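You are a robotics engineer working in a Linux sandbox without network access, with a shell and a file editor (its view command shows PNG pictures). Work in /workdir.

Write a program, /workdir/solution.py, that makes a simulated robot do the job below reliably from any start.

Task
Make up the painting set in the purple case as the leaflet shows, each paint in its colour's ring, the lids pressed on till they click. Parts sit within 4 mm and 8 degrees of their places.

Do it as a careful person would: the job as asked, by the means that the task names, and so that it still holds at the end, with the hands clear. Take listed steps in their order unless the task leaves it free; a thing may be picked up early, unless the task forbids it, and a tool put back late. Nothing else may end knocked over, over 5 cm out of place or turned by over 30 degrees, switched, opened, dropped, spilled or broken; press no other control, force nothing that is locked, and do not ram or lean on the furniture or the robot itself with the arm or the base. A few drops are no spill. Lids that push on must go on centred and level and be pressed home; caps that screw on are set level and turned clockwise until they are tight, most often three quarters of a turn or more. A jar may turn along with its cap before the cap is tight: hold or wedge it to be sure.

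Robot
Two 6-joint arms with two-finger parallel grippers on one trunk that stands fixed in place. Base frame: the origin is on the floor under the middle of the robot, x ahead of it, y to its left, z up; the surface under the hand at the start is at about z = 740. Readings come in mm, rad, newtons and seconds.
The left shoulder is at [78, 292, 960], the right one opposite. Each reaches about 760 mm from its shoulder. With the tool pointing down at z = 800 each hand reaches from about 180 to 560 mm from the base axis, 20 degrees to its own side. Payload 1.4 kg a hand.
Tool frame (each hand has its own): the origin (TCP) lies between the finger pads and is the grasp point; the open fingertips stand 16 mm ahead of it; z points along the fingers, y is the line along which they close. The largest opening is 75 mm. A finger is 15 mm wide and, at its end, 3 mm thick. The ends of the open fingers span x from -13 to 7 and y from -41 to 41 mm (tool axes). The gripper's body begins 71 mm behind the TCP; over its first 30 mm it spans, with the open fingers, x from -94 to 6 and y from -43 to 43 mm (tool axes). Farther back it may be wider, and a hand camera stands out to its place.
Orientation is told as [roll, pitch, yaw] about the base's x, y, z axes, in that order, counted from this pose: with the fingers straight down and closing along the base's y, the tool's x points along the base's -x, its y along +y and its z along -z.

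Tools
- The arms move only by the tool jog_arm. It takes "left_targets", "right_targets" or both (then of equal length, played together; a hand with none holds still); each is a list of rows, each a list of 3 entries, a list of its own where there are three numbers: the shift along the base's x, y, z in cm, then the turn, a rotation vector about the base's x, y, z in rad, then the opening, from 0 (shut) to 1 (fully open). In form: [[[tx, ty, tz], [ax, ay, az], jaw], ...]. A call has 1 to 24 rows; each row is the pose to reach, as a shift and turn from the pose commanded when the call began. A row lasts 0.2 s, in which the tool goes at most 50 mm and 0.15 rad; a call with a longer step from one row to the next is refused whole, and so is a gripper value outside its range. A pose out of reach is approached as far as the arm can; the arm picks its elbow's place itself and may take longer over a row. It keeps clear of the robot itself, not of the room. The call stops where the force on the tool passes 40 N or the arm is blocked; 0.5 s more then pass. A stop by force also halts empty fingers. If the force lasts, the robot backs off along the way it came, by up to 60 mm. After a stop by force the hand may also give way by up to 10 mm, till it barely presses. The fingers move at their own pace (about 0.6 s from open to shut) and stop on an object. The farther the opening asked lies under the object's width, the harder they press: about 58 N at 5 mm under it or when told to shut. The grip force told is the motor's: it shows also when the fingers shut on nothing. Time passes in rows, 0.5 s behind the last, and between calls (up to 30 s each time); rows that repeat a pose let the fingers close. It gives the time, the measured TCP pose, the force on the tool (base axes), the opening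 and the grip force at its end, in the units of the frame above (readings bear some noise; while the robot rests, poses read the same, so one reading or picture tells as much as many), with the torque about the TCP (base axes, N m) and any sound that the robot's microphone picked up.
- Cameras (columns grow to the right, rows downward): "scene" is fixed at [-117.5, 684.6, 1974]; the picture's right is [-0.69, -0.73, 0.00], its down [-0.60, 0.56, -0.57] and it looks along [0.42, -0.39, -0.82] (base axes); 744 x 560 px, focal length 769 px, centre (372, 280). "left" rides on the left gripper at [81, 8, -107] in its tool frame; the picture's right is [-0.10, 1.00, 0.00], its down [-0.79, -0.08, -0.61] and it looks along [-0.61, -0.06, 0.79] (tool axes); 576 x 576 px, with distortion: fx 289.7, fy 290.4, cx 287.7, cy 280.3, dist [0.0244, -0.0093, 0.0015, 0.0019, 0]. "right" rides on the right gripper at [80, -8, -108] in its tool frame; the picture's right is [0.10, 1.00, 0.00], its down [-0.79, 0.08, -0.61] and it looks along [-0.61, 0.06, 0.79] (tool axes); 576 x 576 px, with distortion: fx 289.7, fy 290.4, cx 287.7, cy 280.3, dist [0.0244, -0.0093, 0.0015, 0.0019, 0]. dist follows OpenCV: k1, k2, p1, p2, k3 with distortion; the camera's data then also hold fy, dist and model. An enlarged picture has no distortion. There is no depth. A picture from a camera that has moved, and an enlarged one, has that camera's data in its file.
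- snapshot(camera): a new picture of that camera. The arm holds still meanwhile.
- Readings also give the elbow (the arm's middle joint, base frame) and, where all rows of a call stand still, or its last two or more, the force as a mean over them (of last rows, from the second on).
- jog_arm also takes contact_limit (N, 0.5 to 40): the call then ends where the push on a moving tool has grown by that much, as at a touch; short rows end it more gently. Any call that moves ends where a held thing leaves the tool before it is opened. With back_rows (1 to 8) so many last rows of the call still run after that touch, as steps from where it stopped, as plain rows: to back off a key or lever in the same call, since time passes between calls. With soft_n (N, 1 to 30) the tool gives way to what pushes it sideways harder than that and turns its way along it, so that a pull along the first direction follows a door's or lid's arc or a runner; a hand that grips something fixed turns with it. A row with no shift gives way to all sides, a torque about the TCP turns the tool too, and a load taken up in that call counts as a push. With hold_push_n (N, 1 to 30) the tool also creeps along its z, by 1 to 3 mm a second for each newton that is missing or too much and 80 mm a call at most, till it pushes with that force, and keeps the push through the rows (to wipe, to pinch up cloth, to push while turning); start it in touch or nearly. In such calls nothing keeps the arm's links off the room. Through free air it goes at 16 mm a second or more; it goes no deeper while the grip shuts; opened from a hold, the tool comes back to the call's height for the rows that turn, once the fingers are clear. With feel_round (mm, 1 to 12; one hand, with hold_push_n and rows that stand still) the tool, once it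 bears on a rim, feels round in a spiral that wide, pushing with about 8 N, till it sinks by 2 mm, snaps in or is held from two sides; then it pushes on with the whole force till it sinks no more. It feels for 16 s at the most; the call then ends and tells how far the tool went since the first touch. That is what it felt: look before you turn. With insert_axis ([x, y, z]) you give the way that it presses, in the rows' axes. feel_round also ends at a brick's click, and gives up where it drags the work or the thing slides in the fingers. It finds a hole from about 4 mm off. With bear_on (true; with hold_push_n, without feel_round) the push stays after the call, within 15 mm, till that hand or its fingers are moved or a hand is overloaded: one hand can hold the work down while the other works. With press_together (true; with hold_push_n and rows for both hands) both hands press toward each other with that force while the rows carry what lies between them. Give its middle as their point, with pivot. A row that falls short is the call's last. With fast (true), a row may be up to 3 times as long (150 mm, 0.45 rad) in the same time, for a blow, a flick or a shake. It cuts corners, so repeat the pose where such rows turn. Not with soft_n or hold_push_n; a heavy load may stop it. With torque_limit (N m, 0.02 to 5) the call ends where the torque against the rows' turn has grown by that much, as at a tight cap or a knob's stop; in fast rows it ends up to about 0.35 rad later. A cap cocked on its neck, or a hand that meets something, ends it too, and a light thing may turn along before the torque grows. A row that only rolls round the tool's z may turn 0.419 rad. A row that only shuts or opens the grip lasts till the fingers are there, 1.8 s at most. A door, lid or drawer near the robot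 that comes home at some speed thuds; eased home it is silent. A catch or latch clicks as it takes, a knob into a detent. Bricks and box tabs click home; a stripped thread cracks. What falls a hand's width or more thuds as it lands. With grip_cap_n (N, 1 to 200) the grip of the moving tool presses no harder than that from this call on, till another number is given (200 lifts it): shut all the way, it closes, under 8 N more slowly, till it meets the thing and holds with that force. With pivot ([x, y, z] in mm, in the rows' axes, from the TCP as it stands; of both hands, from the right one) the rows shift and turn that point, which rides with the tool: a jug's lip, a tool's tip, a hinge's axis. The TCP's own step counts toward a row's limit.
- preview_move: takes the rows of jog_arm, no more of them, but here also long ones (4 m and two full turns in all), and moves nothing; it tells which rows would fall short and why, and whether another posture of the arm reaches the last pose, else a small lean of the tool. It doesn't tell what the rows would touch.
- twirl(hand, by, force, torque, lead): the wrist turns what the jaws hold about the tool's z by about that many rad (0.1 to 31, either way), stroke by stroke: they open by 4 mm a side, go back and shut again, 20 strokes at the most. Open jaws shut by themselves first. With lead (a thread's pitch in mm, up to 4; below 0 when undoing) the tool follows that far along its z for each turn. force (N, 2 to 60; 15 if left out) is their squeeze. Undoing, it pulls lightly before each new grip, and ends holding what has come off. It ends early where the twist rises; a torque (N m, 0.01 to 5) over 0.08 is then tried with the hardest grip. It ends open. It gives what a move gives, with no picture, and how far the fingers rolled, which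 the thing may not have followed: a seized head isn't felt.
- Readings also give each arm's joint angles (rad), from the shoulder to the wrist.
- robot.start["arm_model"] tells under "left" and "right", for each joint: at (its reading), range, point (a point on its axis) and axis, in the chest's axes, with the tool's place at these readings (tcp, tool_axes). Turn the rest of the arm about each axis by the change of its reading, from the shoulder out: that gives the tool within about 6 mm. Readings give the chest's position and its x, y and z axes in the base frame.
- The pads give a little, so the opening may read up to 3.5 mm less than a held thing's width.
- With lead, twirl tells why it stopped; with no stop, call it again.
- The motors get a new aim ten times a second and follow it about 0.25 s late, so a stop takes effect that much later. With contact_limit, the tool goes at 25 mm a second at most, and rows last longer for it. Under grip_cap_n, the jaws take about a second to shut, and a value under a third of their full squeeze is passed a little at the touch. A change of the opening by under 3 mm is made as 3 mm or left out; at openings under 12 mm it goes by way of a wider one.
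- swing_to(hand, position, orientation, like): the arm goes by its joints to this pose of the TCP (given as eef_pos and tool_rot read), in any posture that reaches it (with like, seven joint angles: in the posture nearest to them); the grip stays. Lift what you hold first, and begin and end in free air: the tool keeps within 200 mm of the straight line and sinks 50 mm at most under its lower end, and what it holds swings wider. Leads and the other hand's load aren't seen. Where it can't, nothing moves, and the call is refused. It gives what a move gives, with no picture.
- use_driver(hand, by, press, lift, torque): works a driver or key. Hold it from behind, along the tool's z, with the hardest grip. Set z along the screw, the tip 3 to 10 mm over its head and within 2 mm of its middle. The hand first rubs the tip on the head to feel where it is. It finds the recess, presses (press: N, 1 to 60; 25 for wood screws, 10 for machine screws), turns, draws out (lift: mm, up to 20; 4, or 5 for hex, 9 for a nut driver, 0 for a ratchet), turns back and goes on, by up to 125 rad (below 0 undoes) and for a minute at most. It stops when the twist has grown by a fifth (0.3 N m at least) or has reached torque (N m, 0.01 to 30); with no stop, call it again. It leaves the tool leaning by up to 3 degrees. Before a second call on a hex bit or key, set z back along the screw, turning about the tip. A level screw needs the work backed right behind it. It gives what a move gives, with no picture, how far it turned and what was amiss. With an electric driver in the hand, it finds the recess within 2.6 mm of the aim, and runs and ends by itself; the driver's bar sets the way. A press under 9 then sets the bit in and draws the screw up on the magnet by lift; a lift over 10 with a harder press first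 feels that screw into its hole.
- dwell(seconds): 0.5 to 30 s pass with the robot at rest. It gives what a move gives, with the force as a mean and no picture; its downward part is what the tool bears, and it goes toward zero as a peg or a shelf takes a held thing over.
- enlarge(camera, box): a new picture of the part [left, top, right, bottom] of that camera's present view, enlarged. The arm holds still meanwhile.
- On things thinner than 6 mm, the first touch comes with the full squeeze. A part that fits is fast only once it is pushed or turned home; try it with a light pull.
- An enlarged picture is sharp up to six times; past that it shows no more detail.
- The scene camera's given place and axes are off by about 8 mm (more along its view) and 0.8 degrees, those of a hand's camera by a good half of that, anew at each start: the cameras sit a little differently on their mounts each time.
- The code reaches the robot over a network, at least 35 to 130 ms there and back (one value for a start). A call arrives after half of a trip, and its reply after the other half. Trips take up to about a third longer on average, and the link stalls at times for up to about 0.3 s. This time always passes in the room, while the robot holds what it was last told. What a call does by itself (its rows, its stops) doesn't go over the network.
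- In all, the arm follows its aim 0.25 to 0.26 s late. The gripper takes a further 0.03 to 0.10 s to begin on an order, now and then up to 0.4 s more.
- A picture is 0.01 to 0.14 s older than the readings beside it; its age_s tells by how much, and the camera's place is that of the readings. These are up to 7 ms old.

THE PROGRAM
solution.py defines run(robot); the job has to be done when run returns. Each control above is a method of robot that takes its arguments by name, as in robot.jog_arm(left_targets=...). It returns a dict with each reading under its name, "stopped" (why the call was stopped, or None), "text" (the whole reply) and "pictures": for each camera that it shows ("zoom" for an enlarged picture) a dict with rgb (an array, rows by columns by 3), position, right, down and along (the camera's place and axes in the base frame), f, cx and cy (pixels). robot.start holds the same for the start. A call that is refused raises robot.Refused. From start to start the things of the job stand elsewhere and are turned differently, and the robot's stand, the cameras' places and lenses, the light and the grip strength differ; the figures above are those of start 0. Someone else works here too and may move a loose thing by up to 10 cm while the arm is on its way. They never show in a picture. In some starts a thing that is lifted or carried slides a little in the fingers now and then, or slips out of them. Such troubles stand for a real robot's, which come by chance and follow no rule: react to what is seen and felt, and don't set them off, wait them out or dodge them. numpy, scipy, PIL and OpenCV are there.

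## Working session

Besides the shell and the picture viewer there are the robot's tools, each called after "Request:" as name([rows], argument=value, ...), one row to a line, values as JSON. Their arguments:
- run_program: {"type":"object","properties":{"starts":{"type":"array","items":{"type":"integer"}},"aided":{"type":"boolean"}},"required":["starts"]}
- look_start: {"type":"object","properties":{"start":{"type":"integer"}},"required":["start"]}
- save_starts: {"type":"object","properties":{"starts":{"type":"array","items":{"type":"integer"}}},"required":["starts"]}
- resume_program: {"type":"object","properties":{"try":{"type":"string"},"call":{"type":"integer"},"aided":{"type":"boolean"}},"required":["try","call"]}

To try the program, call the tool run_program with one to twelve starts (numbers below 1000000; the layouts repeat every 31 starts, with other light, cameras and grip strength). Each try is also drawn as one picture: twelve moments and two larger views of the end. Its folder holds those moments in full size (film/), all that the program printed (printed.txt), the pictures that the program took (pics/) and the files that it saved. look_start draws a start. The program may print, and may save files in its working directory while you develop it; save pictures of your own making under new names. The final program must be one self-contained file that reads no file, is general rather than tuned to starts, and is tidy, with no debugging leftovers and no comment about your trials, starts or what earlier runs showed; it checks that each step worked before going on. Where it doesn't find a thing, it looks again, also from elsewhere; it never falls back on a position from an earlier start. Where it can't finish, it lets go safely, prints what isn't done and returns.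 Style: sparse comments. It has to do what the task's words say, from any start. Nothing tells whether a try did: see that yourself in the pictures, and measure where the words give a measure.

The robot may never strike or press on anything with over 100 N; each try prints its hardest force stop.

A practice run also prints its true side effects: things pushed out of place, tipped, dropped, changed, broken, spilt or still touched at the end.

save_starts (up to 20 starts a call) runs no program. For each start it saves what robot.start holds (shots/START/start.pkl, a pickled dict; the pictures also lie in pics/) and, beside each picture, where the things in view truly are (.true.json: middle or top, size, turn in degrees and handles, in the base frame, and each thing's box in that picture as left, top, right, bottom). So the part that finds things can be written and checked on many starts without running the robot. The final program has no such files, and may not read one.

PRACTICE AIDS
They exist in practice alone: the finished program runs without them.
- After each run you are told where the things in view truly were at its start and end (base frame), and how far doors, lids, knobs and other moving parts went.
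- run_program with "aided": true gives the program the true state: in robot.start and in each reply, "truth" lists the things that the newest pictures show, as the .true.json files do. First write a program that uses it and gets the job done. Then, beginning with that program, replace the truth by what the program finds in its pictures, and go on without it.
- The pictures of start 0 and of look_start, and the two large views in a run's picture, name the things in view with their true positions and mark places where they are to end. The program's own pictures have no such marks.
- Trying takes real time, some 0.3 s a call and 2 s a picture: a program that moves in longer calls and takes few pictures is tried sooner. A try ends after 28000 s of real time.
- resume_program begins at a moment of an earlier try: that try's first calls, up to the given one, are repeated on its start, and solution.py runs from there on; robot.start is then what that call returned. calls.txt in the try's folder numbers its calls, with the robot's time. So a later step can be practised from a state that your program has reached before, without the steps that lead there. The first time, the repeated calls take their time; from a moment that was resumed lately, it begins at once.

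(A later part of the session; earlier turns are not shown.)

Request:
run_program(starts=[6,11,14,15,18,20,21,22,24,25,27,29], aided=true)

```text
start 6: the program ran to its end; ended at 773 s after 385 calls; force stops 0; side effects: none; picture: runs/026_start6/film.png
truly, at the start (base frame, mm): painting set case middle [419.0, 75.0, 749.0], turned -90.0 degrees; chunky plaster star middle [629.0, 511.0, 749.0], turned -34.0 degrees; chunky plaster butterfly middle [607.0, 71.0, 749.0], turned 142.0 degrees; chunky plaster daisy middle [295.0, 531.0, 749.0], turned -39.0 degrees; chunky plaster frog middle [581.0, 198.0, 749.0], turned 118.0 degrees; chunky plaster heart middle [251.0, 171.0, 749.0], turned 8.0 degrees; chunky plaster paw middle [551.0, 441.0, 751.0], turned 137.0 degrees; red paint pot middle [502.0, -152.0, 755.0], turned -141.0 degrees; yellow paint pot middle [378.0, -234.0, 755.0], turned -24.0 degrees; green paint pot middle [627.0, -52.0, 755.0], turned -46.0 degrees; blue paint pot middle [264.0, 47.0, 755.0], turned -75.0 degrees; pink paint pot middle [252.0, -224.0, 755.0], turned -60.0 degrees; chunky paint brush middle [272.0, 400.0, 757.0], turned -174.0 degrees; chunky paint brush middle [316.0, 405.0, 757.0], turned -174.0 degrees; paint pot lid middle [249.0, -68.0, 746.0], turned 59.0 degrees; paint pot lid middle [660.0, -230.0, 746.0], turned -151.0 degrees
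truly, at the end (base frame, mm): painting set case middle [419.0, 74.0, 749.0], turned -90.0 degrees; chunky plaster star middle [422.0, 140.0, 757.0], turned -163.0 degrees; chunky plaster butterfly middle [420.0, 77.0, 757.0], turned -90.0 degrees; chunky plaster daisy middle [422.0, 6.0, 757.0], turned -150.0 degrees; chunky plaster frog middle [358.0, 142.0, 757.0], turned -90.0 degrees; chunky plaster heart middle [357.0, 72.0, 757.0], turned -90.0 degrees; chunky plaster paw middle [358.0, 5.0, 757.0], turned -90.0 degrees; red paint pot middle [486.0, 186.0, 763.0], turned -173.0 degrees; yellow paint pot middle [486.0, 131.0, 763.0], turned 16.0 degrees; green paint pot middle [487.0, 75.0, 763.0], turned -74.0 degrees; blue paint pot middle [486.0, 19.0, 763.0], turned 45.0 degrees; pink paint pot middle [487.0, -37.0, 763.0], turned 22.0 degrees; chunky paint brush middle [390.0, -53.0, 753.0], turned -90.0 degrees; chunky paint brush middle [390.0, 202.0, 753.0], turned -90.0 degrees; paint pot lid middle [486.0, 186.0, 775.0], turned 39.0 degrees; paint pot lid middle [487.0, 75.0, 775.0], turned -162.0 degrees
butterfly: it does not go home
[83] SETBACK butterfly it does not go home
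daisy: it is not where it was
[99] SETBACK daisy it is not where it was
The set is made up.
[385] clock 773.50

start 11: the program ran to its end; ended at 623 s after 313 calls; force stops 0; side effects: none; picture: runs/026_start11/film.png
truly, at the start (base frame, mm): painting set case middle [463.0, 108.0, 749.0], turned 164.0 degrees; chunky plaster star middle [445.0, 329.0, 752.0], turned -18.0 degrees; chunky plaster butterfly middle [347.0, 522.0, 749.0], turned -118.0 degrees; chunky plaster daisy middle [665.0, 380.0, 749.0], turned 109.0 degrees; chunky plaster frog middle [411.0, 394.0, 752.0], turned -170.0 degrees; chunky plaster heart middle [512.0, 463.0, 752.0], turned -128.0 degrees; chunky plaster paw middle [649.0, 496.0, 749.0], turned -149.0 degrees; red paint pot middle [526.0, -110.0, 755.0], turned -43.0 degrees; yellow paint pot middle [635.0, -278.0, 755.0], turned -65.0 degrees; green paint pot middle [285.0, -76.0, 755.0], turned -90.0 degrees; blue paint pot middle [407.0, -81.0, 755.0], turned -71.0 degrees; pink paint pot middle [606.0, -187.0, 755.0], turned -139.0 degrees; chunky paint brush middle [285.0, 335.0, 757.0], turned -180.0 degrees; chunky paint brush middle [329.0, 335.0, 757.0], turned -180.0 degrees; paint pot lid middle [411.0, -169.0, 746.0], turned -51.0 degrees; paint pot lid middle [624.0, -85.0, 746.0], turned -99.0 degrees
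truly, at the end (base frame, mm): painting set case middle [462.0, 108.0, 749.0], turned 164.0 degrees; chunky plaster star middle [528.0, 87.0, 757.0], turned -52.0 degrees; chunky plaster butterfly middle [464.0, 105.0, 757.0], turned 164.0 degrees; chunky plaster daisy middle [395.0, 122.0, 757.0], turned -16.0 degrees; chunky plaster frog middle [544.0, 148.0, 757.0], turned 165.0 degrees; chunky plaster heart middle [477.0, 167.0, 757.0], turned 164.0 degrees; chunky plaster paw middle [413.0, 183.0, 757.0], turned 164.0 degrees; red paint pot middle [552.0, 12.0, 763.0], turned -18.0 degrees; yellow paint pot middle [497.0, 27.0, 763.0], turned -82.0 degrees; green paint pot middle [443.0, 42.0, 763.0], turned 141.0 degrees; blue paint pot middle [389.0, 58.0, 763.0], turned 164.0 degrees; pink paint pot middle [335.0, 73.0, 763.0], turned 176.0 degrees; chunky paint brush middle [591.0, 93.0, 757.0], turned -107.0 degrees; chunky paint brush middle [347.0, 168.0, 753.0], turned -16.0 degrees; paint pot lid middle [443.0, 42.0, 775.0], turned 42.0 degrees; paint pot lid middle [552.0, 12.0, 775.0], turned -154.0 degrees
star: it is not where it was
[114] SETBACK star it is not where it was
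The set is made up.
[313] clock 622.70

start 14: the program ran to its end; ended at 642 s after 327 calls; force stops 0; side effects: none; picture: runs/026_start14/film.png
truly, at the start (base frame, mm): painting set case middle [499.0, 68.0, 749.0], turned -90.0 degrees; chunky plaster star middle [654.0, 301.0, 749.0], turned 120.0 degrees; chunky plaster butterfly middle [328.0, 280.0, 749.0], turned 18.0 degrees; chunky plaster daisy middle [443.0, 453.0, 752.0], turned 18.0 degrees; chunky plaster frog middle [506.0, 372.0, 752.0], turned -81.0 degrees; chunky plaster heart middle [322.0, 124.0, 749.0], turned 75.0 degrees; chunky plaster paw middle [375.0, 543.0, 749.0], turned 27.0 degrees; red paint pot middle [302.0, -132.0, 755.0], turned -138.0 degrees; yellow paint pot middle [316.0, -230.0, 755.0], turned 15.0 degrees; green paint pot middle [636.0, -51.0, 755.0], turned 169.0 degrees; blue paint pot middle [675.0, 109.0, 755.0], turned -56.0 degrees; pink paint pot middle [531.0, -190.0, 755.0], turned 105.0 degrees; chunky paint brush middle [304.0, 392.0, 757.0], turned -162.0 degrees; chunky paint brush middle [346.0, 405.0, 757.0], turned -162.0 degrees; paint pot lid middle [653.0, -176.0, 746.0], turned 177.0 degrees; paint pot lid middle [377.0, -318.0, 746.0], turned -144.0 degrees
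truly, at the end (base frame, mm): painting set case middle [496.0, 68.0, 749.0], turned -90.0 degrees; chunky plaster star middle [498.0, 138.0, 757.0], turned 54.0 degrees; chunky plaster butterfly middle [497.0, 70.0, 757.0], turned -90.0 degrees; chunky plaster daisy middle [499.0, 0.0, 757.0], turned -90.0 degrees; chunky plaster frog middle [435.0, 136.0, 757.0], turned -89.0 degrees; chunky plaster heart middle [434.0, 66.0, 757.0], turned -90.0 degrees; chunky plaster paw middle [435.0, 1.0, 757.0], turned -89.0 degrees; red paint pot middle [564.0, 180.0, 763.0], turned -68.0 degrees; yellow paint pot middle [564.0, 125.0, 763.0], turned -13.0 degrees; green paint pot middle [564.0, 69.0, 763.0], turned -171.0 degrees; blue paint pot middle [564.0, 13.0, 763.0], turned -116.0 degrees; pink paint pot middle [564.0, -44.0, 763.0], turned 98.0 degrees; chunky paint brush middle [467.0, -59.0, 753.0], turned -90.0 degrees; chunky paint brush middle [467.0, 196.0, 753.0], turned 90.0 degrees; paint pot lid middle [564.0, 125.0, 775.0], turned 158.0 degrees; paint pot lid middle [564.0, 13.0, 775.0], turned -65.0 degrees
The set is made up.
[327] clock 642.10

start 15: the program ran to its end; ended at 627 s after 314 calls; force stops 0; side effects: none; picture: runs/026_start15/film.png
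truly, at the start (base frame, mm): painting set case middle [463.0, 32.0, 749.0], turned -86.0 degrees; chunky plaster star middle [311.0, 467.0, 749.0], turned -40.0 degrees; chunky plaster butterfly middle [300.0, 226.0, 749.0], turned -30.0 degrees; chunky plaster daisy middle [508.0, 464.0, 751.0], turned 95.0 degrees; chunky plaster frog middle [426.0, 246.0, 752.0], turned -4.0 degrees; chunky plaster heart middle [585.0, 258.0, 751.0], turned 2.0 degrees; chunky plaster paw middle [628.0, 389.0, 749.0], turned -110.0 degrees; red paint pot middle [659.0, -281.0, 755.0], turned -173.0 degrees; yellow paint pot middle [448.0, -384.0, 755.0], turned -121.0 degrees; green paint pot middle [497.0, -302.0, 755.0], turned -84.0 degrees; blue paint pot middle [421.0, -215.0, 755.0], turned 74.0 degrees; pink paint pot middle [621.0, -344.0, 755.0], turned -140.0 degrees; chunky paint brush middle [328.0, 350.0, 757.0], turned 176.0 degrees; chunky paint brush middle [372.0, 347.0, 757.0], turned 176.0 degrees; paint pot lid middle [302.0, 0.0, 746.0], turned 103.0 degrees; paint pot lid middle [657.0, -33.0, 746.0], turned 136.0 degrees
truly, at the end (base frame, mm): painting set case middle [460.0, 31.0, 749.0], turned -87.0 degrees; chunky plaster star middle [461.0, 99.0, 757.0], turned -87.0 degrees; chunky plaster butterfly middle [462.0, 32.0, 757.0], turned -87.0 degrees; chunky plaster daisy middle [467.0, -37.0, 757.0], turned -26.0 degrees; chunky plaster frog middle [397.0, 96.0, 757.0], turned -85.0 degrees; chunky plaster heart middle [398.0, 26.0, 757.0], turned -85.0 degrees; chunky plaster paw middle [405.0, -40.0, 757.0], turned -87.0 degrees; red paint pot middle [521.0, 148.0, 763.0], turned -128.0 degrees; yellow paint pot middle [525.0, 92.0,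 763.0], turned -97.0 degrees; green paint pot middle [528.0, 36.0, 763.0], turned -68.0 degrees; blue paint pot middle [530.0, -20.0, 763.0], turned 101.0 degrees; pink paint pot middle [535.0, -76.0, 763.0], turned 176.0 degrees; chunky paint brush middle [424.0, 158.0, 753.0], turned 94.0 degrees; chunky paint brush middle [439.0, -99.0, 753.0], turned -86.0 degrees; paint pot lid middle [528.0, 36.0, 775.0], turned -13.0 degrees; paint pot lid middle [521.0, 148.0, 775.0], turned 130.0 degrees
lid: stopped in row 12 (right hand): the arm was blocked; the commanded pose is now the measured one
[241] SETBACK lid stopped in row 12 (right hand)
The set is made up.
[314] clock 626.90

start 18: the program ran to its end; ended at 629 s after 324 calls; force stops 0; side effects: none; picture: runs/026_start18/film.png
truly, at the start (base frame, mm): painting set case middle [469.0, 25.0, 749.0], turned -90.0 degrees; chunky plaster star middle [417.0, 369.0, 752.0], turned -12.0 degrees; chunky plaster butterfly middle [312.0, 87.0, 749.0], turned -11.0 degrees; chunky plaster daisy middle [699.0, 378.0, 749.0], turned -112.0 degrees; chunky plaster frog middle [546.0, 399.0, 752.0], turned 32.0 degrees; chunky plaster heart middle [371.0, 500.0, 749.0], turned 100.0 degrees; chunky plaster paw middle [420.0, 263.0, 752.0], turned 17.0 degrees; red paint pot middle [561.0, -274.0, 755.0], turned -170.0 degrees; green paint pot middle [296.0, -156.0, 755.0], turned 39.0 degrees; blue paint pot middle [531.0, -419.0, 755.0], turned 136.0 degrees; pink paint pot middle [558.0, -337.0, 755.0], turned 105.0 degrees; chunky paint brush middle [286.0, 352.0, 757.0], turned -175.0 degrees; chunky paint brush middle [329.0, 356.0, 757.0], turned -175.0 degrees; paint pot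 lid middle [299.0, -344.0, 746.0], turned 69.0 degrees; paint pot lid middle [599.0, -193.0, 746.0], turned -62.0 degrees; paint pot lid middle [458.0, -213.0, 746.0], turned -171.0 degrees
truly, at the end (base frame, mm): painting set case middle [467.0, 24.0, 749.0], turned -90.0 degrees; chunky plaster star middle [473.0, 92.0, 757.0], turned -91.0 degrees; chunky plaster butterfly middle [468.0, 25.0, 757.0], turned -90.0 degrees; chunky plaster daisy middle [470.0, -44.0, 757.0], turned 150.0 degrees; chunky plaster frog middle [407.0, 92.0, 757.0], turned -91.0 degrees; chunky plaster heart middle [405.0, 23.0, 757.0], turned -90.0 degrees; chunky plaster paw middle [407.0, -43.0, 757.0], turned -90.0 degrees; red paint pot middle [536.0, 137.0, 763.0], turned -130.0 degrees; yellow paint pot middle [536.0, 81.0, 763.0], turned 116.0 degrees; green paint pot middle [536.0, 24.0, 763.0], turned -7.0 degrees; blue paint pot middle [536.0, -31.0, 763.0], turned 148.0 degrees; pink paint pot middle [536.0, -88.0, 763.0], turned 72.0 degrees; chunky paint brush middle [439.0, 152.0, 753.0], turned -90.0 degrees; chunky paint brush middle [439.0, -105.0, 753.0], turned -90.0 degrees; paint pot lid middle [536.0, -31.0, 775.0], turned 28.0 degrees; paint pot lid middle [536.0, 81.0, 775.0], turned -88.0 degrees
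lid: stopped in row 12 (right hand): the arm was blocked; the commanded pose is now the measured one
[318] SETBACK lid stopped in row 12 (right hand)
The set is made up.
[324] clock 629.00

start 20: the program ran to its end; ended at 624 s after 323 calls; force stops 0; side effects: none; picture: runs/026_start20/film.png
truly, at the start (base frame, mm): painting set case middle [427.0, 58.0, 749.0], turned -91.0 degrees; chunky plaster star middle [503.0, 425.0, 752.0], turned -31.0 degrees; chunky plaster butterfly middle [609.0, 68.0, 749.0], turned 105.0 degrees; chunky plaster daisy middle [251.0, 480.0, 749.0], turned -13.0 degrees; chunky plaster frog middle [594.0, 228.0, 749.0], turned -166.0 degrees; chunky plaster heart middle [616.0, 297.0, 749.0], turned -177.0 degrees; chunky plaster paw middle [353.0, 545.0, 749.0], turned -101.0 degrees; red paint pot middle [625.0, -7.0, 755.0], turned 164.0 degrees; yellow paint pot middle [544.0, -241.0, 755.0], turned 119.0 degrees; green paint pot middle [350.0, -176.0, 755.0], turned 92.0 degrees; blue paint pot middle [593.0, -62.0, 755.0], turned -44.0 degrees; pink paint pot middle [715.0, -218.0, 755.0], turned 86.0 degrees; chunky paint brush middle [261.0, 368.0, 757.0], turned 169.0 degrees; chunky paint brush middle [304.0, 360.0, 757.0], turned 169.0 degrees; paint pot lid middle [404.0, -237.0, 746.0], turned -14.0 degrees; paint pot lid middle [238.0, 146.0, 746.0], turned -116.0 degrees
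truly, at the end (base frame, mm): painting set case middle [426.0, 58.0, 749.0], turned -91.0 degrees; chunky plaster star middle [433.0, 126.0, 757.0], turned -91.0 degrees; chunky plaster butterfly middle [427.0, 60.0, 757.0], turned -91.0 degrees; chunky plaster daisy middle [427.0, -11.0, 757.0], turned -31.0 degrees; chunky plaster frog middle [367.0, 126.0, 757.0], turned -91.0 degrees; chunky plaster heart middle [363.0, 57.0, 757.0], turned -91.0 degrees; chunky plaster paw middle [363.0, -9.0, 757.0], turned -91.0 degrees; red paint pot middle [496.0, 168.0, 763.0], turned -170.0 degrees; yellow paint pot middle [496.0, 113.0, 763.0], turned 136.0 degrees; green paint pot middle [493.0, 56.0, 763.0], turned 91.0 degrees; blue paint pot middle [492.0, 0.0, 763.0], turned -73.0 degrees; pink paint pot middle [491.0, -56.0, 763.0], turned 14.0 degrees; chunky paint brush middle [400.0, 186.0, 753.0], turned 89.0 degrees; chunky paint brush middle [394.0, -69.0, 753.0], turned -91.0 degrees; paint pot lid middle [492.0, 0.0, 775.0], turned -86.0 degrees; paint pot lid middle [496.0, 168.0, 775.0], turned 92.0 degrees
The set is made up.
[323] clock 624.00

start 21: the program ran to its end; ended at 622 s after 320 calls; force stops 0; side effects: none; picture: runs/026_start21/film.png
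truly, at the start (base frame, mm): painting set case middle [434.0, -19.0, 749.0], turned -177.0 degrees; chunky plaster star middle [571.0, 231.0, 749.0], turned 16.0 degrees; chunky plaster butterfly middle [190.0, -71.0, 749.0], turned 55.0 degrees; chunky plaster daisy middle [444.0, 310.0, 752.0], turned 95.0 degrees; chunky plaster frog middle [409.0, 431.0, 749.0], turned -10.0 degrees; chunky plaster heart middle [217.0, 99.0, 749.0], turned 165.0 degrees; chunky plaster paw middle [423.0, 170.0, 752.0], turned -33.0 degrees; red paint pot middle [391.0, -207.0, 755.0], turned -129.0 degrees; yellow paint pot middle [590.0, -313.0, 755.0], turned 106.0 degrees; green paint pot middle [272.0, -244.0, 755.0], turned -168.0 degrees; blue paint pot middle [404.0, -320.0, 755.0], turned 19.0 degrees; pink paint pot middle [558.0, -406.0, 755.0], turned -152.0 degrees; chunky paint brush middle [212.0, 283.0, 757.0], turned -165.0 degrees; chunky paint brush middle [255.0, 295.0, 757.0], turned -165.0 degrees; paint pot lid middle [399.0, -380.0, 746.0], turned 66.0 degrees; paint pot lid middle [204.0, -163.0, 746.0], turned -36.0 degrees
truly, at the end (base frame, mm): painting set case middle [433.0, -17.0, 749.0], turned -177.0 degrees; chunky plaster star middle [499.0, -15.0, 757.0], turned 39.0 degrees; chunky plaster butterfly middle [434.0, -18.0, 757.0], turned -176.0 degrees; chunky plaster daisy middle [365.0, -25.0, 757.0], turned -56.0 degrees; chunky plaster frog middle [497.0, 46.0, 757.0], turned -175.0 degrees; chunky plaster heart middle [428.0, 44.0, 757.0], turned -177.0 degrees; chunky plaster paw middle [361.0, 39.0, 757.0], turned -177.0 degrees; red paint pot middle [550.0, -78.0, 763.0], turned -155.0 degrees; yellow paint pot middle [494.0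, -81.0, 763.0], turned 39.0 degrees; green paint pot middle [438.0, -86.0, 763.0], turned 56.0 degrees; blue paint pot middle [382.0, -89.0, 763.0], turned -49.0 degrees; pink paint pot middle [326.0, -93.0, 763.0], turned -109.0 degrees; chunky paint brush middle [304.0, 4.0, 753.0], turned 3.0 degrees; chunky paint brush middle [559.0, 18.0, 753.0], turned 3.0 degrees; paint pot lid middle [494.0, -81.0, 775.0], turned -60.0 degrees; paint pot lid middle [550.0, -78.0, 775.0], turned -73.0 degrees
The set is made up.
[320] clock 621.90

start 22: the program ran to its end; ended at 625 s after 327 calls; force stops 0; side effects: none; picture: runs/026_start22/film.png
truly, at the start (base frame, mm): painting set case middle [447.0, -70.0, 749.0], turned 86.0 degrees; chunky plaster star middle [423.0, 165.0, 752.0], turned -60.0 degrees; chunky plaster butterfly middle [273.0, 87.0, 749.0], turned -173.0 degrees; chunky plaster daisy middle [633.0, 242.0, 749.0], turned 116.0 degrees; chunky plaster frog middle [633.0, 120.0, 749.0], turned 19.0 degrees; chunky plaster heart middle [650.0, 365.0, 749.0], turned 149.0 degrees; red paint pot middle [549.0, -357.0, 755.0], turned 23.0 degrees; yellow paint pot middle [576.0, -422.0, 755.0], turned 154.0 degrees; green paint pot middle [474.0, -550.0, 755.0], turned -61.0 degrees; blue paint pot middle [238.0, -350.0, 755.0], turned 153.0 degrees; pink paint pot middle [346.0, -301.0, 755.0], turned -79.0 degrees; chunky paint brush middle [268.0, 197.0, 757.0], turned 177.0 degrees; chunky paint brush middle [312.0, 195.0, 757.0], turned 177.0 degrees; paint pot lid middle [269.0, -412.0, 746.0], turned 76.0 degrees; paint pot lid middle [487.0, -449.0, 746.0], turned 125.0 degrees; paint pot lid middle [354.0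, -448.0, 746.0], turned -79.0 degrees
truly, at the end (base frame, mm): painting set case middle [446.0, -69.0, 749.0], turned 86.0 degrees; chunky plaster star middle [439.0, -135.0, 757.0], turned -58.0 degrees; chunky plaster butterfly middle [444.0, -71.0, 757.0], turned 86.0 degrees; chunky plaster daisy middle [447.0, -2.0, 757.0], turned 26.0 degrees; chunky plaster frog middle [500.0, -140.0, 757.0], turned 87.0 degrees; chunky plaster heart middle [509.0, -73.0, 757.0], turned 86.0 degrees; chunky plaster paw middle [511.0, -6.0, 757.0], turned 86.0 degrees; red paint pot middle [369.0, -176.0, 763.0], turned 49.0 degrees; yellow paint pot middle [373.0, -119.0, 763.0], turned 2.0 degrees; green paint pot middle [377.0, -63.0, 763.0], turned 24.0 degrees; blue paint pot middle [381.0, -8.0, 763.0], turned -52.0 degrees; pink paint pot middle [386.0, 49.0, 763.0], turned 7.0 degrees; chunky paint brush middle [484.0, 57.0, 753.0], turned 86.0 degrees; chunky paint brush middle [463.0, -198.0, 753.0], turned 86.0 degrees; paint pot lid middle [377.0, -63.0, 775.0], turned 111.0 degrees; paint pot lid middle [369.0, -176.0, 775.0], turned 161.0 degrees
The set is made up.
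[327] clock 625.40

start 24: the program ran to its end; ended at 1980 s after 815 calls; force stops 0; side effects: none; picture: runs/026_start24/film.png
truly, at the start (base frame, mm): painting set case middle [418.0, 157.0, 749.0], turned -176.0 degrees; chunky plaster star middle [412.0, 459.0, 752.0], turned 33.0 degrees; chunky plaster butterfly middle [194.0, 282.0, 749.0], turned -162.0 degrees; chunky plaster daisy middle [340.0, 406.0, 752.0], turned -5.0 degrees; chunky plaster frog middle [217.0, 531.0, 749.0], turned -97.0 degrees; chunky plaster heart middle [450.0, 345.0, 752.0], turned -51.0 degrees; chunky plaster paw middle [582.0, 458.0, 749.0], turned 81.0 degrees; red paint pot middle [528.0, -299.0, 755.0], turned -106.0 degrees; yellow paint pot middle [416.0, -115.0, 755.0], turned -9.0 degrees; green paint pot middle [277.0, -100.0, 755.0], turned 20.0 degrees; blue paint pot middle [355.0, -35.0, 755.0], turned 161.0 degrees; pink paint pot middle [265.0, -322.0, 755.0], turned -52.0 degrees; chunky paint brush middle [199.0, 394.0, 757.0], turned -163.0 degrees; chunky paint brush middle [241.0, 407.0, 757.0], turned -163.0 degrees; paint pot lid middle [395.0, -196.0, 746.0], turned 42.0 degrees; paint pot lid middle [587.0, -109.0, 746.0], turned -130.0 degrees
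truly, at the end (base frame, mm): painting set case middle [418.0, 157.0, 749.0], turned -177.0 degrees; chunky plaster star middle [486.0, 160.0, 757.0], turned -33.0 degrees; chunky plaster butterfly middle [194.0, 282.0, 749.0], turned -162.0 degrees; chunky plaster daisy middle [349.0, 149.0, 757.0], turned -117.0 degrees; chunky plaster frog middle [481.0, 221.0, 757.0], turned -175.0 degrees; chunky plaster heart middle [412.0, 219.0, 757.0], turned -177.0 degrees; chunky plaster paw middle [346.0, 213.0, 757.0], turned -176.0 degrees; red paint pot middle [534.0, 96.0, 763.0], turned -63.0 degrees; yellow paint pot middle [477.0, 92.0, 763.0], turned -74.0 degrees; green paint pot middle [421.0, 89.0, 763.0], turned 5.0 degrees; blue paint pot middle [366.0, 86.0, 763.0], turned 16.0 degrees; pink paint pot middle [310.0, 83.0, 763.0], turned -162.0 degrees; chunky paint brush middle [174.0, 393.0, 757.0], turned 17.0 degrees; chunky paint brush middle [544.0, 192.0, 753.0], turned 3.0 degrees; paint pot lid middle [310.0, 83.0, 775.0], turned -56.0 degrees; paint pot lid middle [477.0, 92.0, 775.0], turned -156.0 degrees
lid: it was not found
[144] SETBACK lid it was not found
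lid: it was not found
[208] SETBACK lid it was not found
brush: it does not lie still
[319] SETBACK brush it does not lie still
brush: it does not lie still
[350] SETBACK brush it does not lie still
brush: stopped in row 6 (left hand): the arm was blocked (arm near the robot's body); the commanded pose is now the measured one
[352] SETBACK brush stopped in row 6 (left hand): 
brush: stopped in row 5 (left hand): the arm was blocked (arm near the robot's body); the commanded pose is now the measured one
[354] SETBACK brush stopped in row 5 (left hand): 
brush: the fingers missed it
[371] SETBACK brush the fingers missed it
brush: there is no way to take it
[380] SETBACK brush there is no way to take it
brush: there is no way to take it
[393] SETBACK brush there is no way to take it
brush: there is no way to take it
[402] SETBACK brush there is no way to take it
lid: it was not found
[579] SETBACK lid it was not found
lid: it was not found
[646] SETBACK lid it was not found
review: not seen in place: butterfly
[654] SETBACK review not seen in place: butterfly
butterfly: it is not where it was
[673] SETBACK butterfly it is not where it was
butterfly: it was not found
[743] SETBACK butterfly it was not found
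butterfly: it was not found
[810] SETBACK butterfly it was not found
Not done: butterfly, lid, lid, brush
[815] clock 1979.60

start 25: the program ran to its end; ended at 798 s after 370 calls; force stops 0; side effects: none; picture: runs/026_start25/film.png
truly, at the start (base frame, mm): painting set case middle [394.0, -83.0, 749.0], turned -90.0 degrees; chunky plaster star middle [530.0, 240.0, 751.0], turned -92.0 degrees; chunky plaster butterfly middle [562.0, -53.0, 749.0], turned -1.0 degrees; chunky plaster daisy middle [540.0, 432.0, 749.0], turned 82.0 degrees; chunky plaster frog middle [416.0, 199.0, 752.0], turned -113.0 degrees; chunky plaster heart middle [605.0, 22.0, 749.0], turned 88.0 degrees; chunky plaster paw middle [358.0, 388.0, 749.0], turned -21.0 degrees; red paint pot middle [235.0, -220.0, 755.0], turned -68.0 degrees; yellow paint pot middle [712.0, -427.0, 755.0], turned -64.0 degrees; green paint pot middle [468.0, -420.0, 755.0], turned -30.0 degrees; blue paint pot middle [481.0, -340.0, 755.0], turned 130.0 degrees; pink paint pot middle [560.0, -259.0, 755.0], turned 57.0 degrees; chunky paint brush middle [233.0, 204.0, 757.0], turned -177.0 degrees; chunky paint brush middle [277.0, 206.0, 757.0], turned -177.0 degrees; paint pot lid middle [398.0, -313.0, 746.0], turned 158.0 degrees; paint pot lid middle [602.0, -142.0, 746.0], turned -43.0 degrees
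truly, at the end (base frame, mm): painting set case middle [393.0, -83.0, 749.0], turned -90.0 degrees; chunky plaster star middle [397.0, -16.0, 757.0], turned -162.0 degrees; chunky plaster butterfly middle [395.0, -82.0, 757.0], turned -90.0 degrees; chunky plaster daisy middle [396.0, -152.0, 757.0], turned -29.0 degrees; chunky plaster frog middle [332.0, -14.0, 757.0], turned -90.0 degrees; chunky plaster heart middle [331.0, -83.0, 757.0], turned -89.0 degrees; chunky plaster paw middle [333.0, -150.0, 757.0], turned -91.0 degrees; red paint pot middle [460.0, 29.0, 763.0], turned -87.0 degrees; yellow paint pot middle [460.0, -27.0, 763.0], turned -103.0 degrees; green paint pot middle [460.0, -82.0, 763.0], turned -100.0 degrees; blue paint pot middle [460.0, -139.0, 763.0], turned 50.0 degrees; pink paint pot middle [461.0, -195.0, 763.0], turned -145.0 degrees; chunky paint brush middle [364.0, -211.0, 753.0], turned -90.0 degrees; chunky paint brush middle [364.0, 46.0, 753.0], turned 90.0 degrees; paint pot lid middle [461.0, -195.0, 775.0], turned 18.0 degrees; paint pot lid middle [460.0, 29.0, 775.0], turned -122.0 degrees
The set is made up.
[370] clock 797.90

start 27: the program ran to its end; ended at 708 s after 349 calls; force stops 0; side effects: none; picture: runs/026_start27/film.png
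truly, at the start (base frame, mm): painting set case middle [507.0, -69.0, 749.0], turned -93.0 degrees; chunky plaster star middle [522.0, 196.0, 752.0], turned 69.0 degrees; chunky plaster butterfly middle [314.0, 132.0, 749.0], turned -166.0 degrees; chunky plaster daisy middle [608.0, 218.0, 749.0], turned 72.0 degrees; chunky plaster frog middle [503.0, 480.0, 749.0], turned 52.0 degrees; chunky plaster heart middle [732.0, 289.0, 749.0], turned -102.0 degrees; chunky plaster paw middle [296.0, 441.0, 749.0], turned -7.0 degrees; red paint pot middle [507.0, -473.0, 755.0], turned 115.0 degrees; yellow paint pot middle [346.0, -354.0, 755.0], turned -3.0 degrees; green paint pot middle [317.0, -10.0, 755.0], turned 127.0 degrees; blue paint pot middle [429.0, -327.0, 755.0], turned 40.0 degrees; pink paint pot middle [617.0, -422.0, 755.0], turned -128.0 degrees; chunky paint brush middle [300.0, 292.0, 757.0], turned 173.0 degrees; chunky paint brush middle [344.0, 286.0, 757.0], turned 173.0 degrees; paint pot lid middle [409.0, -403.0, 746.0], turned 129.0 degrees; paint pot lid middle [642.0, -277.0, 746.0], turned 65.0 degrees
truly, at the end (base frame, mm): painting set case middle [502.0, -68.0, 749.0], turned -93.0 degrees; chunky plaster star middle [507.0, -2.0, 757.0], turned 123.0 degrees; chunky plaster butterfly middle [504.0, -68.0, 757.0], turned -93.0 degrees; chunky plaster daisy middle [502.0, -137.0, 757.0], turned 27.0 degrees; chunky plaster frog middle [446.0, 4.0, 757.0], turned -94.0 degrees; chunky plaster heart middle [440.0, -65.0, 757.0], turned -93.0 degrees; chunky plaster paw middle [438.0, -133.0, 757.0], turned -91.0 degrees; red paint pot middle [576.0, 41.0, 763.0], turned 150.0 degrees; yellow paint pot middle [573.0, -15.0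, 763.0], turned -34.0 degrees; green paint pot middle [571.0, -72.0, 763.0], turned 97.0 degrees; blue paint pot middle [566.0, -127.0, 763.0], turned 6.0 degrees; pink paint pot middle [563.0, -184.0, 763.0], turned 167.0 degrees; chunky paint brush middle [482.0, 61.0, 753.0], turned -93.0 degrees; chunky paint brush middle [466.0, -194.0, 753.0], turned -93.0 degrees; paint pot lid middle [563.0, -184.0, 775.0], turned -16.0 degrees; paint pot lid middle [573.0, -15.0, 775.0], turned 72.0 degrees
green: it is not where it was
[172] SETBACK green it is not where it was
The set is made up.
[349] clock 708.30

start 29: the program ran to its end; ended at 911 s after 460 calls; force stops 0; side effects: none; picture: runs/026_start29/film.png
truly, at the start (base frame, mm): painting set case middle [394.0, 126.0, 749.0], turned -177.0 degrees; chunky plaster star middle [528.0, 364.0, 749.0], turned 163.0 degrees; chunky plaster butterfly middle [565.0, 544.0, 749.0], turned 137.0 degrees; chunky plaster daisy middle [231.0, 613.0, 749.0], turned 101.0 degrees; chunky plaster frog middle [425.0, 648.0, 749.0], turned -150.0 degrees; chunky plaster heart middle [349.0, 342.0, 752.0], turned -94.0 degrees; chunky plaster paw middle [359.0, 419.0, 752.0], turned 170.0 degrees; red paint pot middle [224.0, -278.0, 755.0], turned -128.0 degrees; yellow paint pot middle [417.0, -147.0, 755.0], turned 33.0 degrees; green paint pot middle [330.0, -226.0, 755.0], turned -84.0 degrees; blue paint pot middle [544.0, -320.0, 755.0], turned 134.0 degrees; pink paint pot middle [350.0, -75.0, 755.0], turned 106.0 degrees; chunky paint brush middle [208.0, 487.0, 757.0], turned 177.0 degrees; chunky paint brush middle [252.0, 485.0, 757.0], turned 177.0 degrees; paint pot lid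 middle [281.0, -135.0, 746.0], turned -136.0 degrees; paint pot lid middle [511.0, -240.0, 746.0], turned -146.0 degrees
truly, at the end (base frame, mm): painting set case middle [394.0, 125.0, 749.0], turned -177.0 degrees; chunky plaster star middle [460.0, 126.0, 757.0], turned 113.0 degrees; chunky plaster butterfly middle [396.0, 125.0, 757.0], turned -176.0 degrees; chunky plaster daisy middle [325.0, 119.0, 757.0], turned -57.0 degrees; chunky plaster frog middle [458.0, 188.0, 757.0], turned -177.0 degrees; chunky plaster heart middle [388.0, 187.0, 757.0], turned -177.0 degrees; chunky plaster paw middle [321.0, 181.0, 757.0], turned -177.0 degrees; red paint pot middle [509.0, 65.0, 763.0], turned 144.0 degrees; yellow paint pot middle [453.0, 61.0, 763.0], turned -34.0 degrees; green paint pot middle [397.0, 58.0, 763.0], turned -148.0 degrees; chunky paint brush middle [520.0, 160.0, 753.0], turned 3.0 degrees; chunky paint brush middle [252.0, 485.0, 757.0], turned 177.0 degrees; paint pot lid middle [453.0, 61.0, 775.0], turned 177.0 degrees; paint pot lid middle [285.0, 51.0, 775.0], turned 119.0 degrees; paint pot lid middle [341.0, 54.0, 775.0], turned -170.0 degrees; paint pot lid middle [397.0, 58.0, 775.0], turned 72.0 degrees
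brush: it does not lie still
[169] SETBACK brush it does not lie still
brush: it does not lie still
[196] SETBACK brush it does not lie still
brush: it does not lie still
[224] SETBACK brush it does not lie still
brush: it does not lie still
[250] SETBACK brush it does not lie still
brush: it does not lie still
[277] SETBACK brush it does not lie still
brush: it does not lie still
[304] SETBACK brush it does not lie still
Not done: brush
[460] clock 910.90
```

```bash
cd /workdir && ls && ls dev src && wc -l src/* && ls runs 2>/dev/null | tail -20
```

```text
cache
dev
pics
runs
shots
solution.py
src
start0
dev:
__pycache__
build.py
bx.py
c1.py
c2.py
c3.py
c4.py
c5.py
c6.py
c7.py
cal.pkl
cam.py
cl.py
common.py
core.py
cr.py
d1.py
drv.py
ds.py
e1.py
e2.py
e3.py
e4.py
e5.py
e6.py
e7.py
eb.py
ed.py
ed_.py
ef.py
f1.py
far.py
ff.py
fing.pkl
g1.py
gs.py
head.py
ih.py
ih2.py
ih3.py
k1.py
k2.py
k3.py
kin.py
l1.py
l2.py
l3.py
l4.py
l5.py
l6.py
l7.py
lf.py
lim.py
lw.py
ly.py
m1.py
m2.py
m3.py
m4.py
m5.py
mkshapes.py
mont.py
nn.sh
oor.py
p1.py
p2.py
p3.py
p4.py
p5.py
pb.py
pk.py
plot.py
pockets.pkl
pp.py
q1.py
rec.py
rp.py
sl.py
src_018
src_022
src_024
src_025
src_old
st.py
st2.py
sv.py
tail.py
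tm.py
tr.py
x_drag.py
x_rows.py
z1.py
z2.py
z3.py

src:
10_base.py
15_shapes.py
20_view.py
30_case.py
35_gripper.py
36_parts.py
40_arm.py
50_rig.py
55_world.py
57_plan.py
60_sight.py
70_job.py
   124 src/10_base.py
    30 src/15_shapes.py
   152 src/20_view.py
   145 src/30_case.py
    75 src/35_gripper.py
   356 src/36_parts.py
   165 src/40_arm.py
   189 src/50_rig.py
   187 src/55_world.py
   229 src/57_plan.py
   204 src/60_sight.py
   480 src/70_job.py
  2336 total
024_start28
024_start4
024_start5
024_start7
025_start0
025_start10
025_start4
025_start5
026_start11
026_start14
026_start15
026_start18
026_start20
026_start21
026_start22
026_start24
026_start25
026_start27
026_start29
026_start6
```

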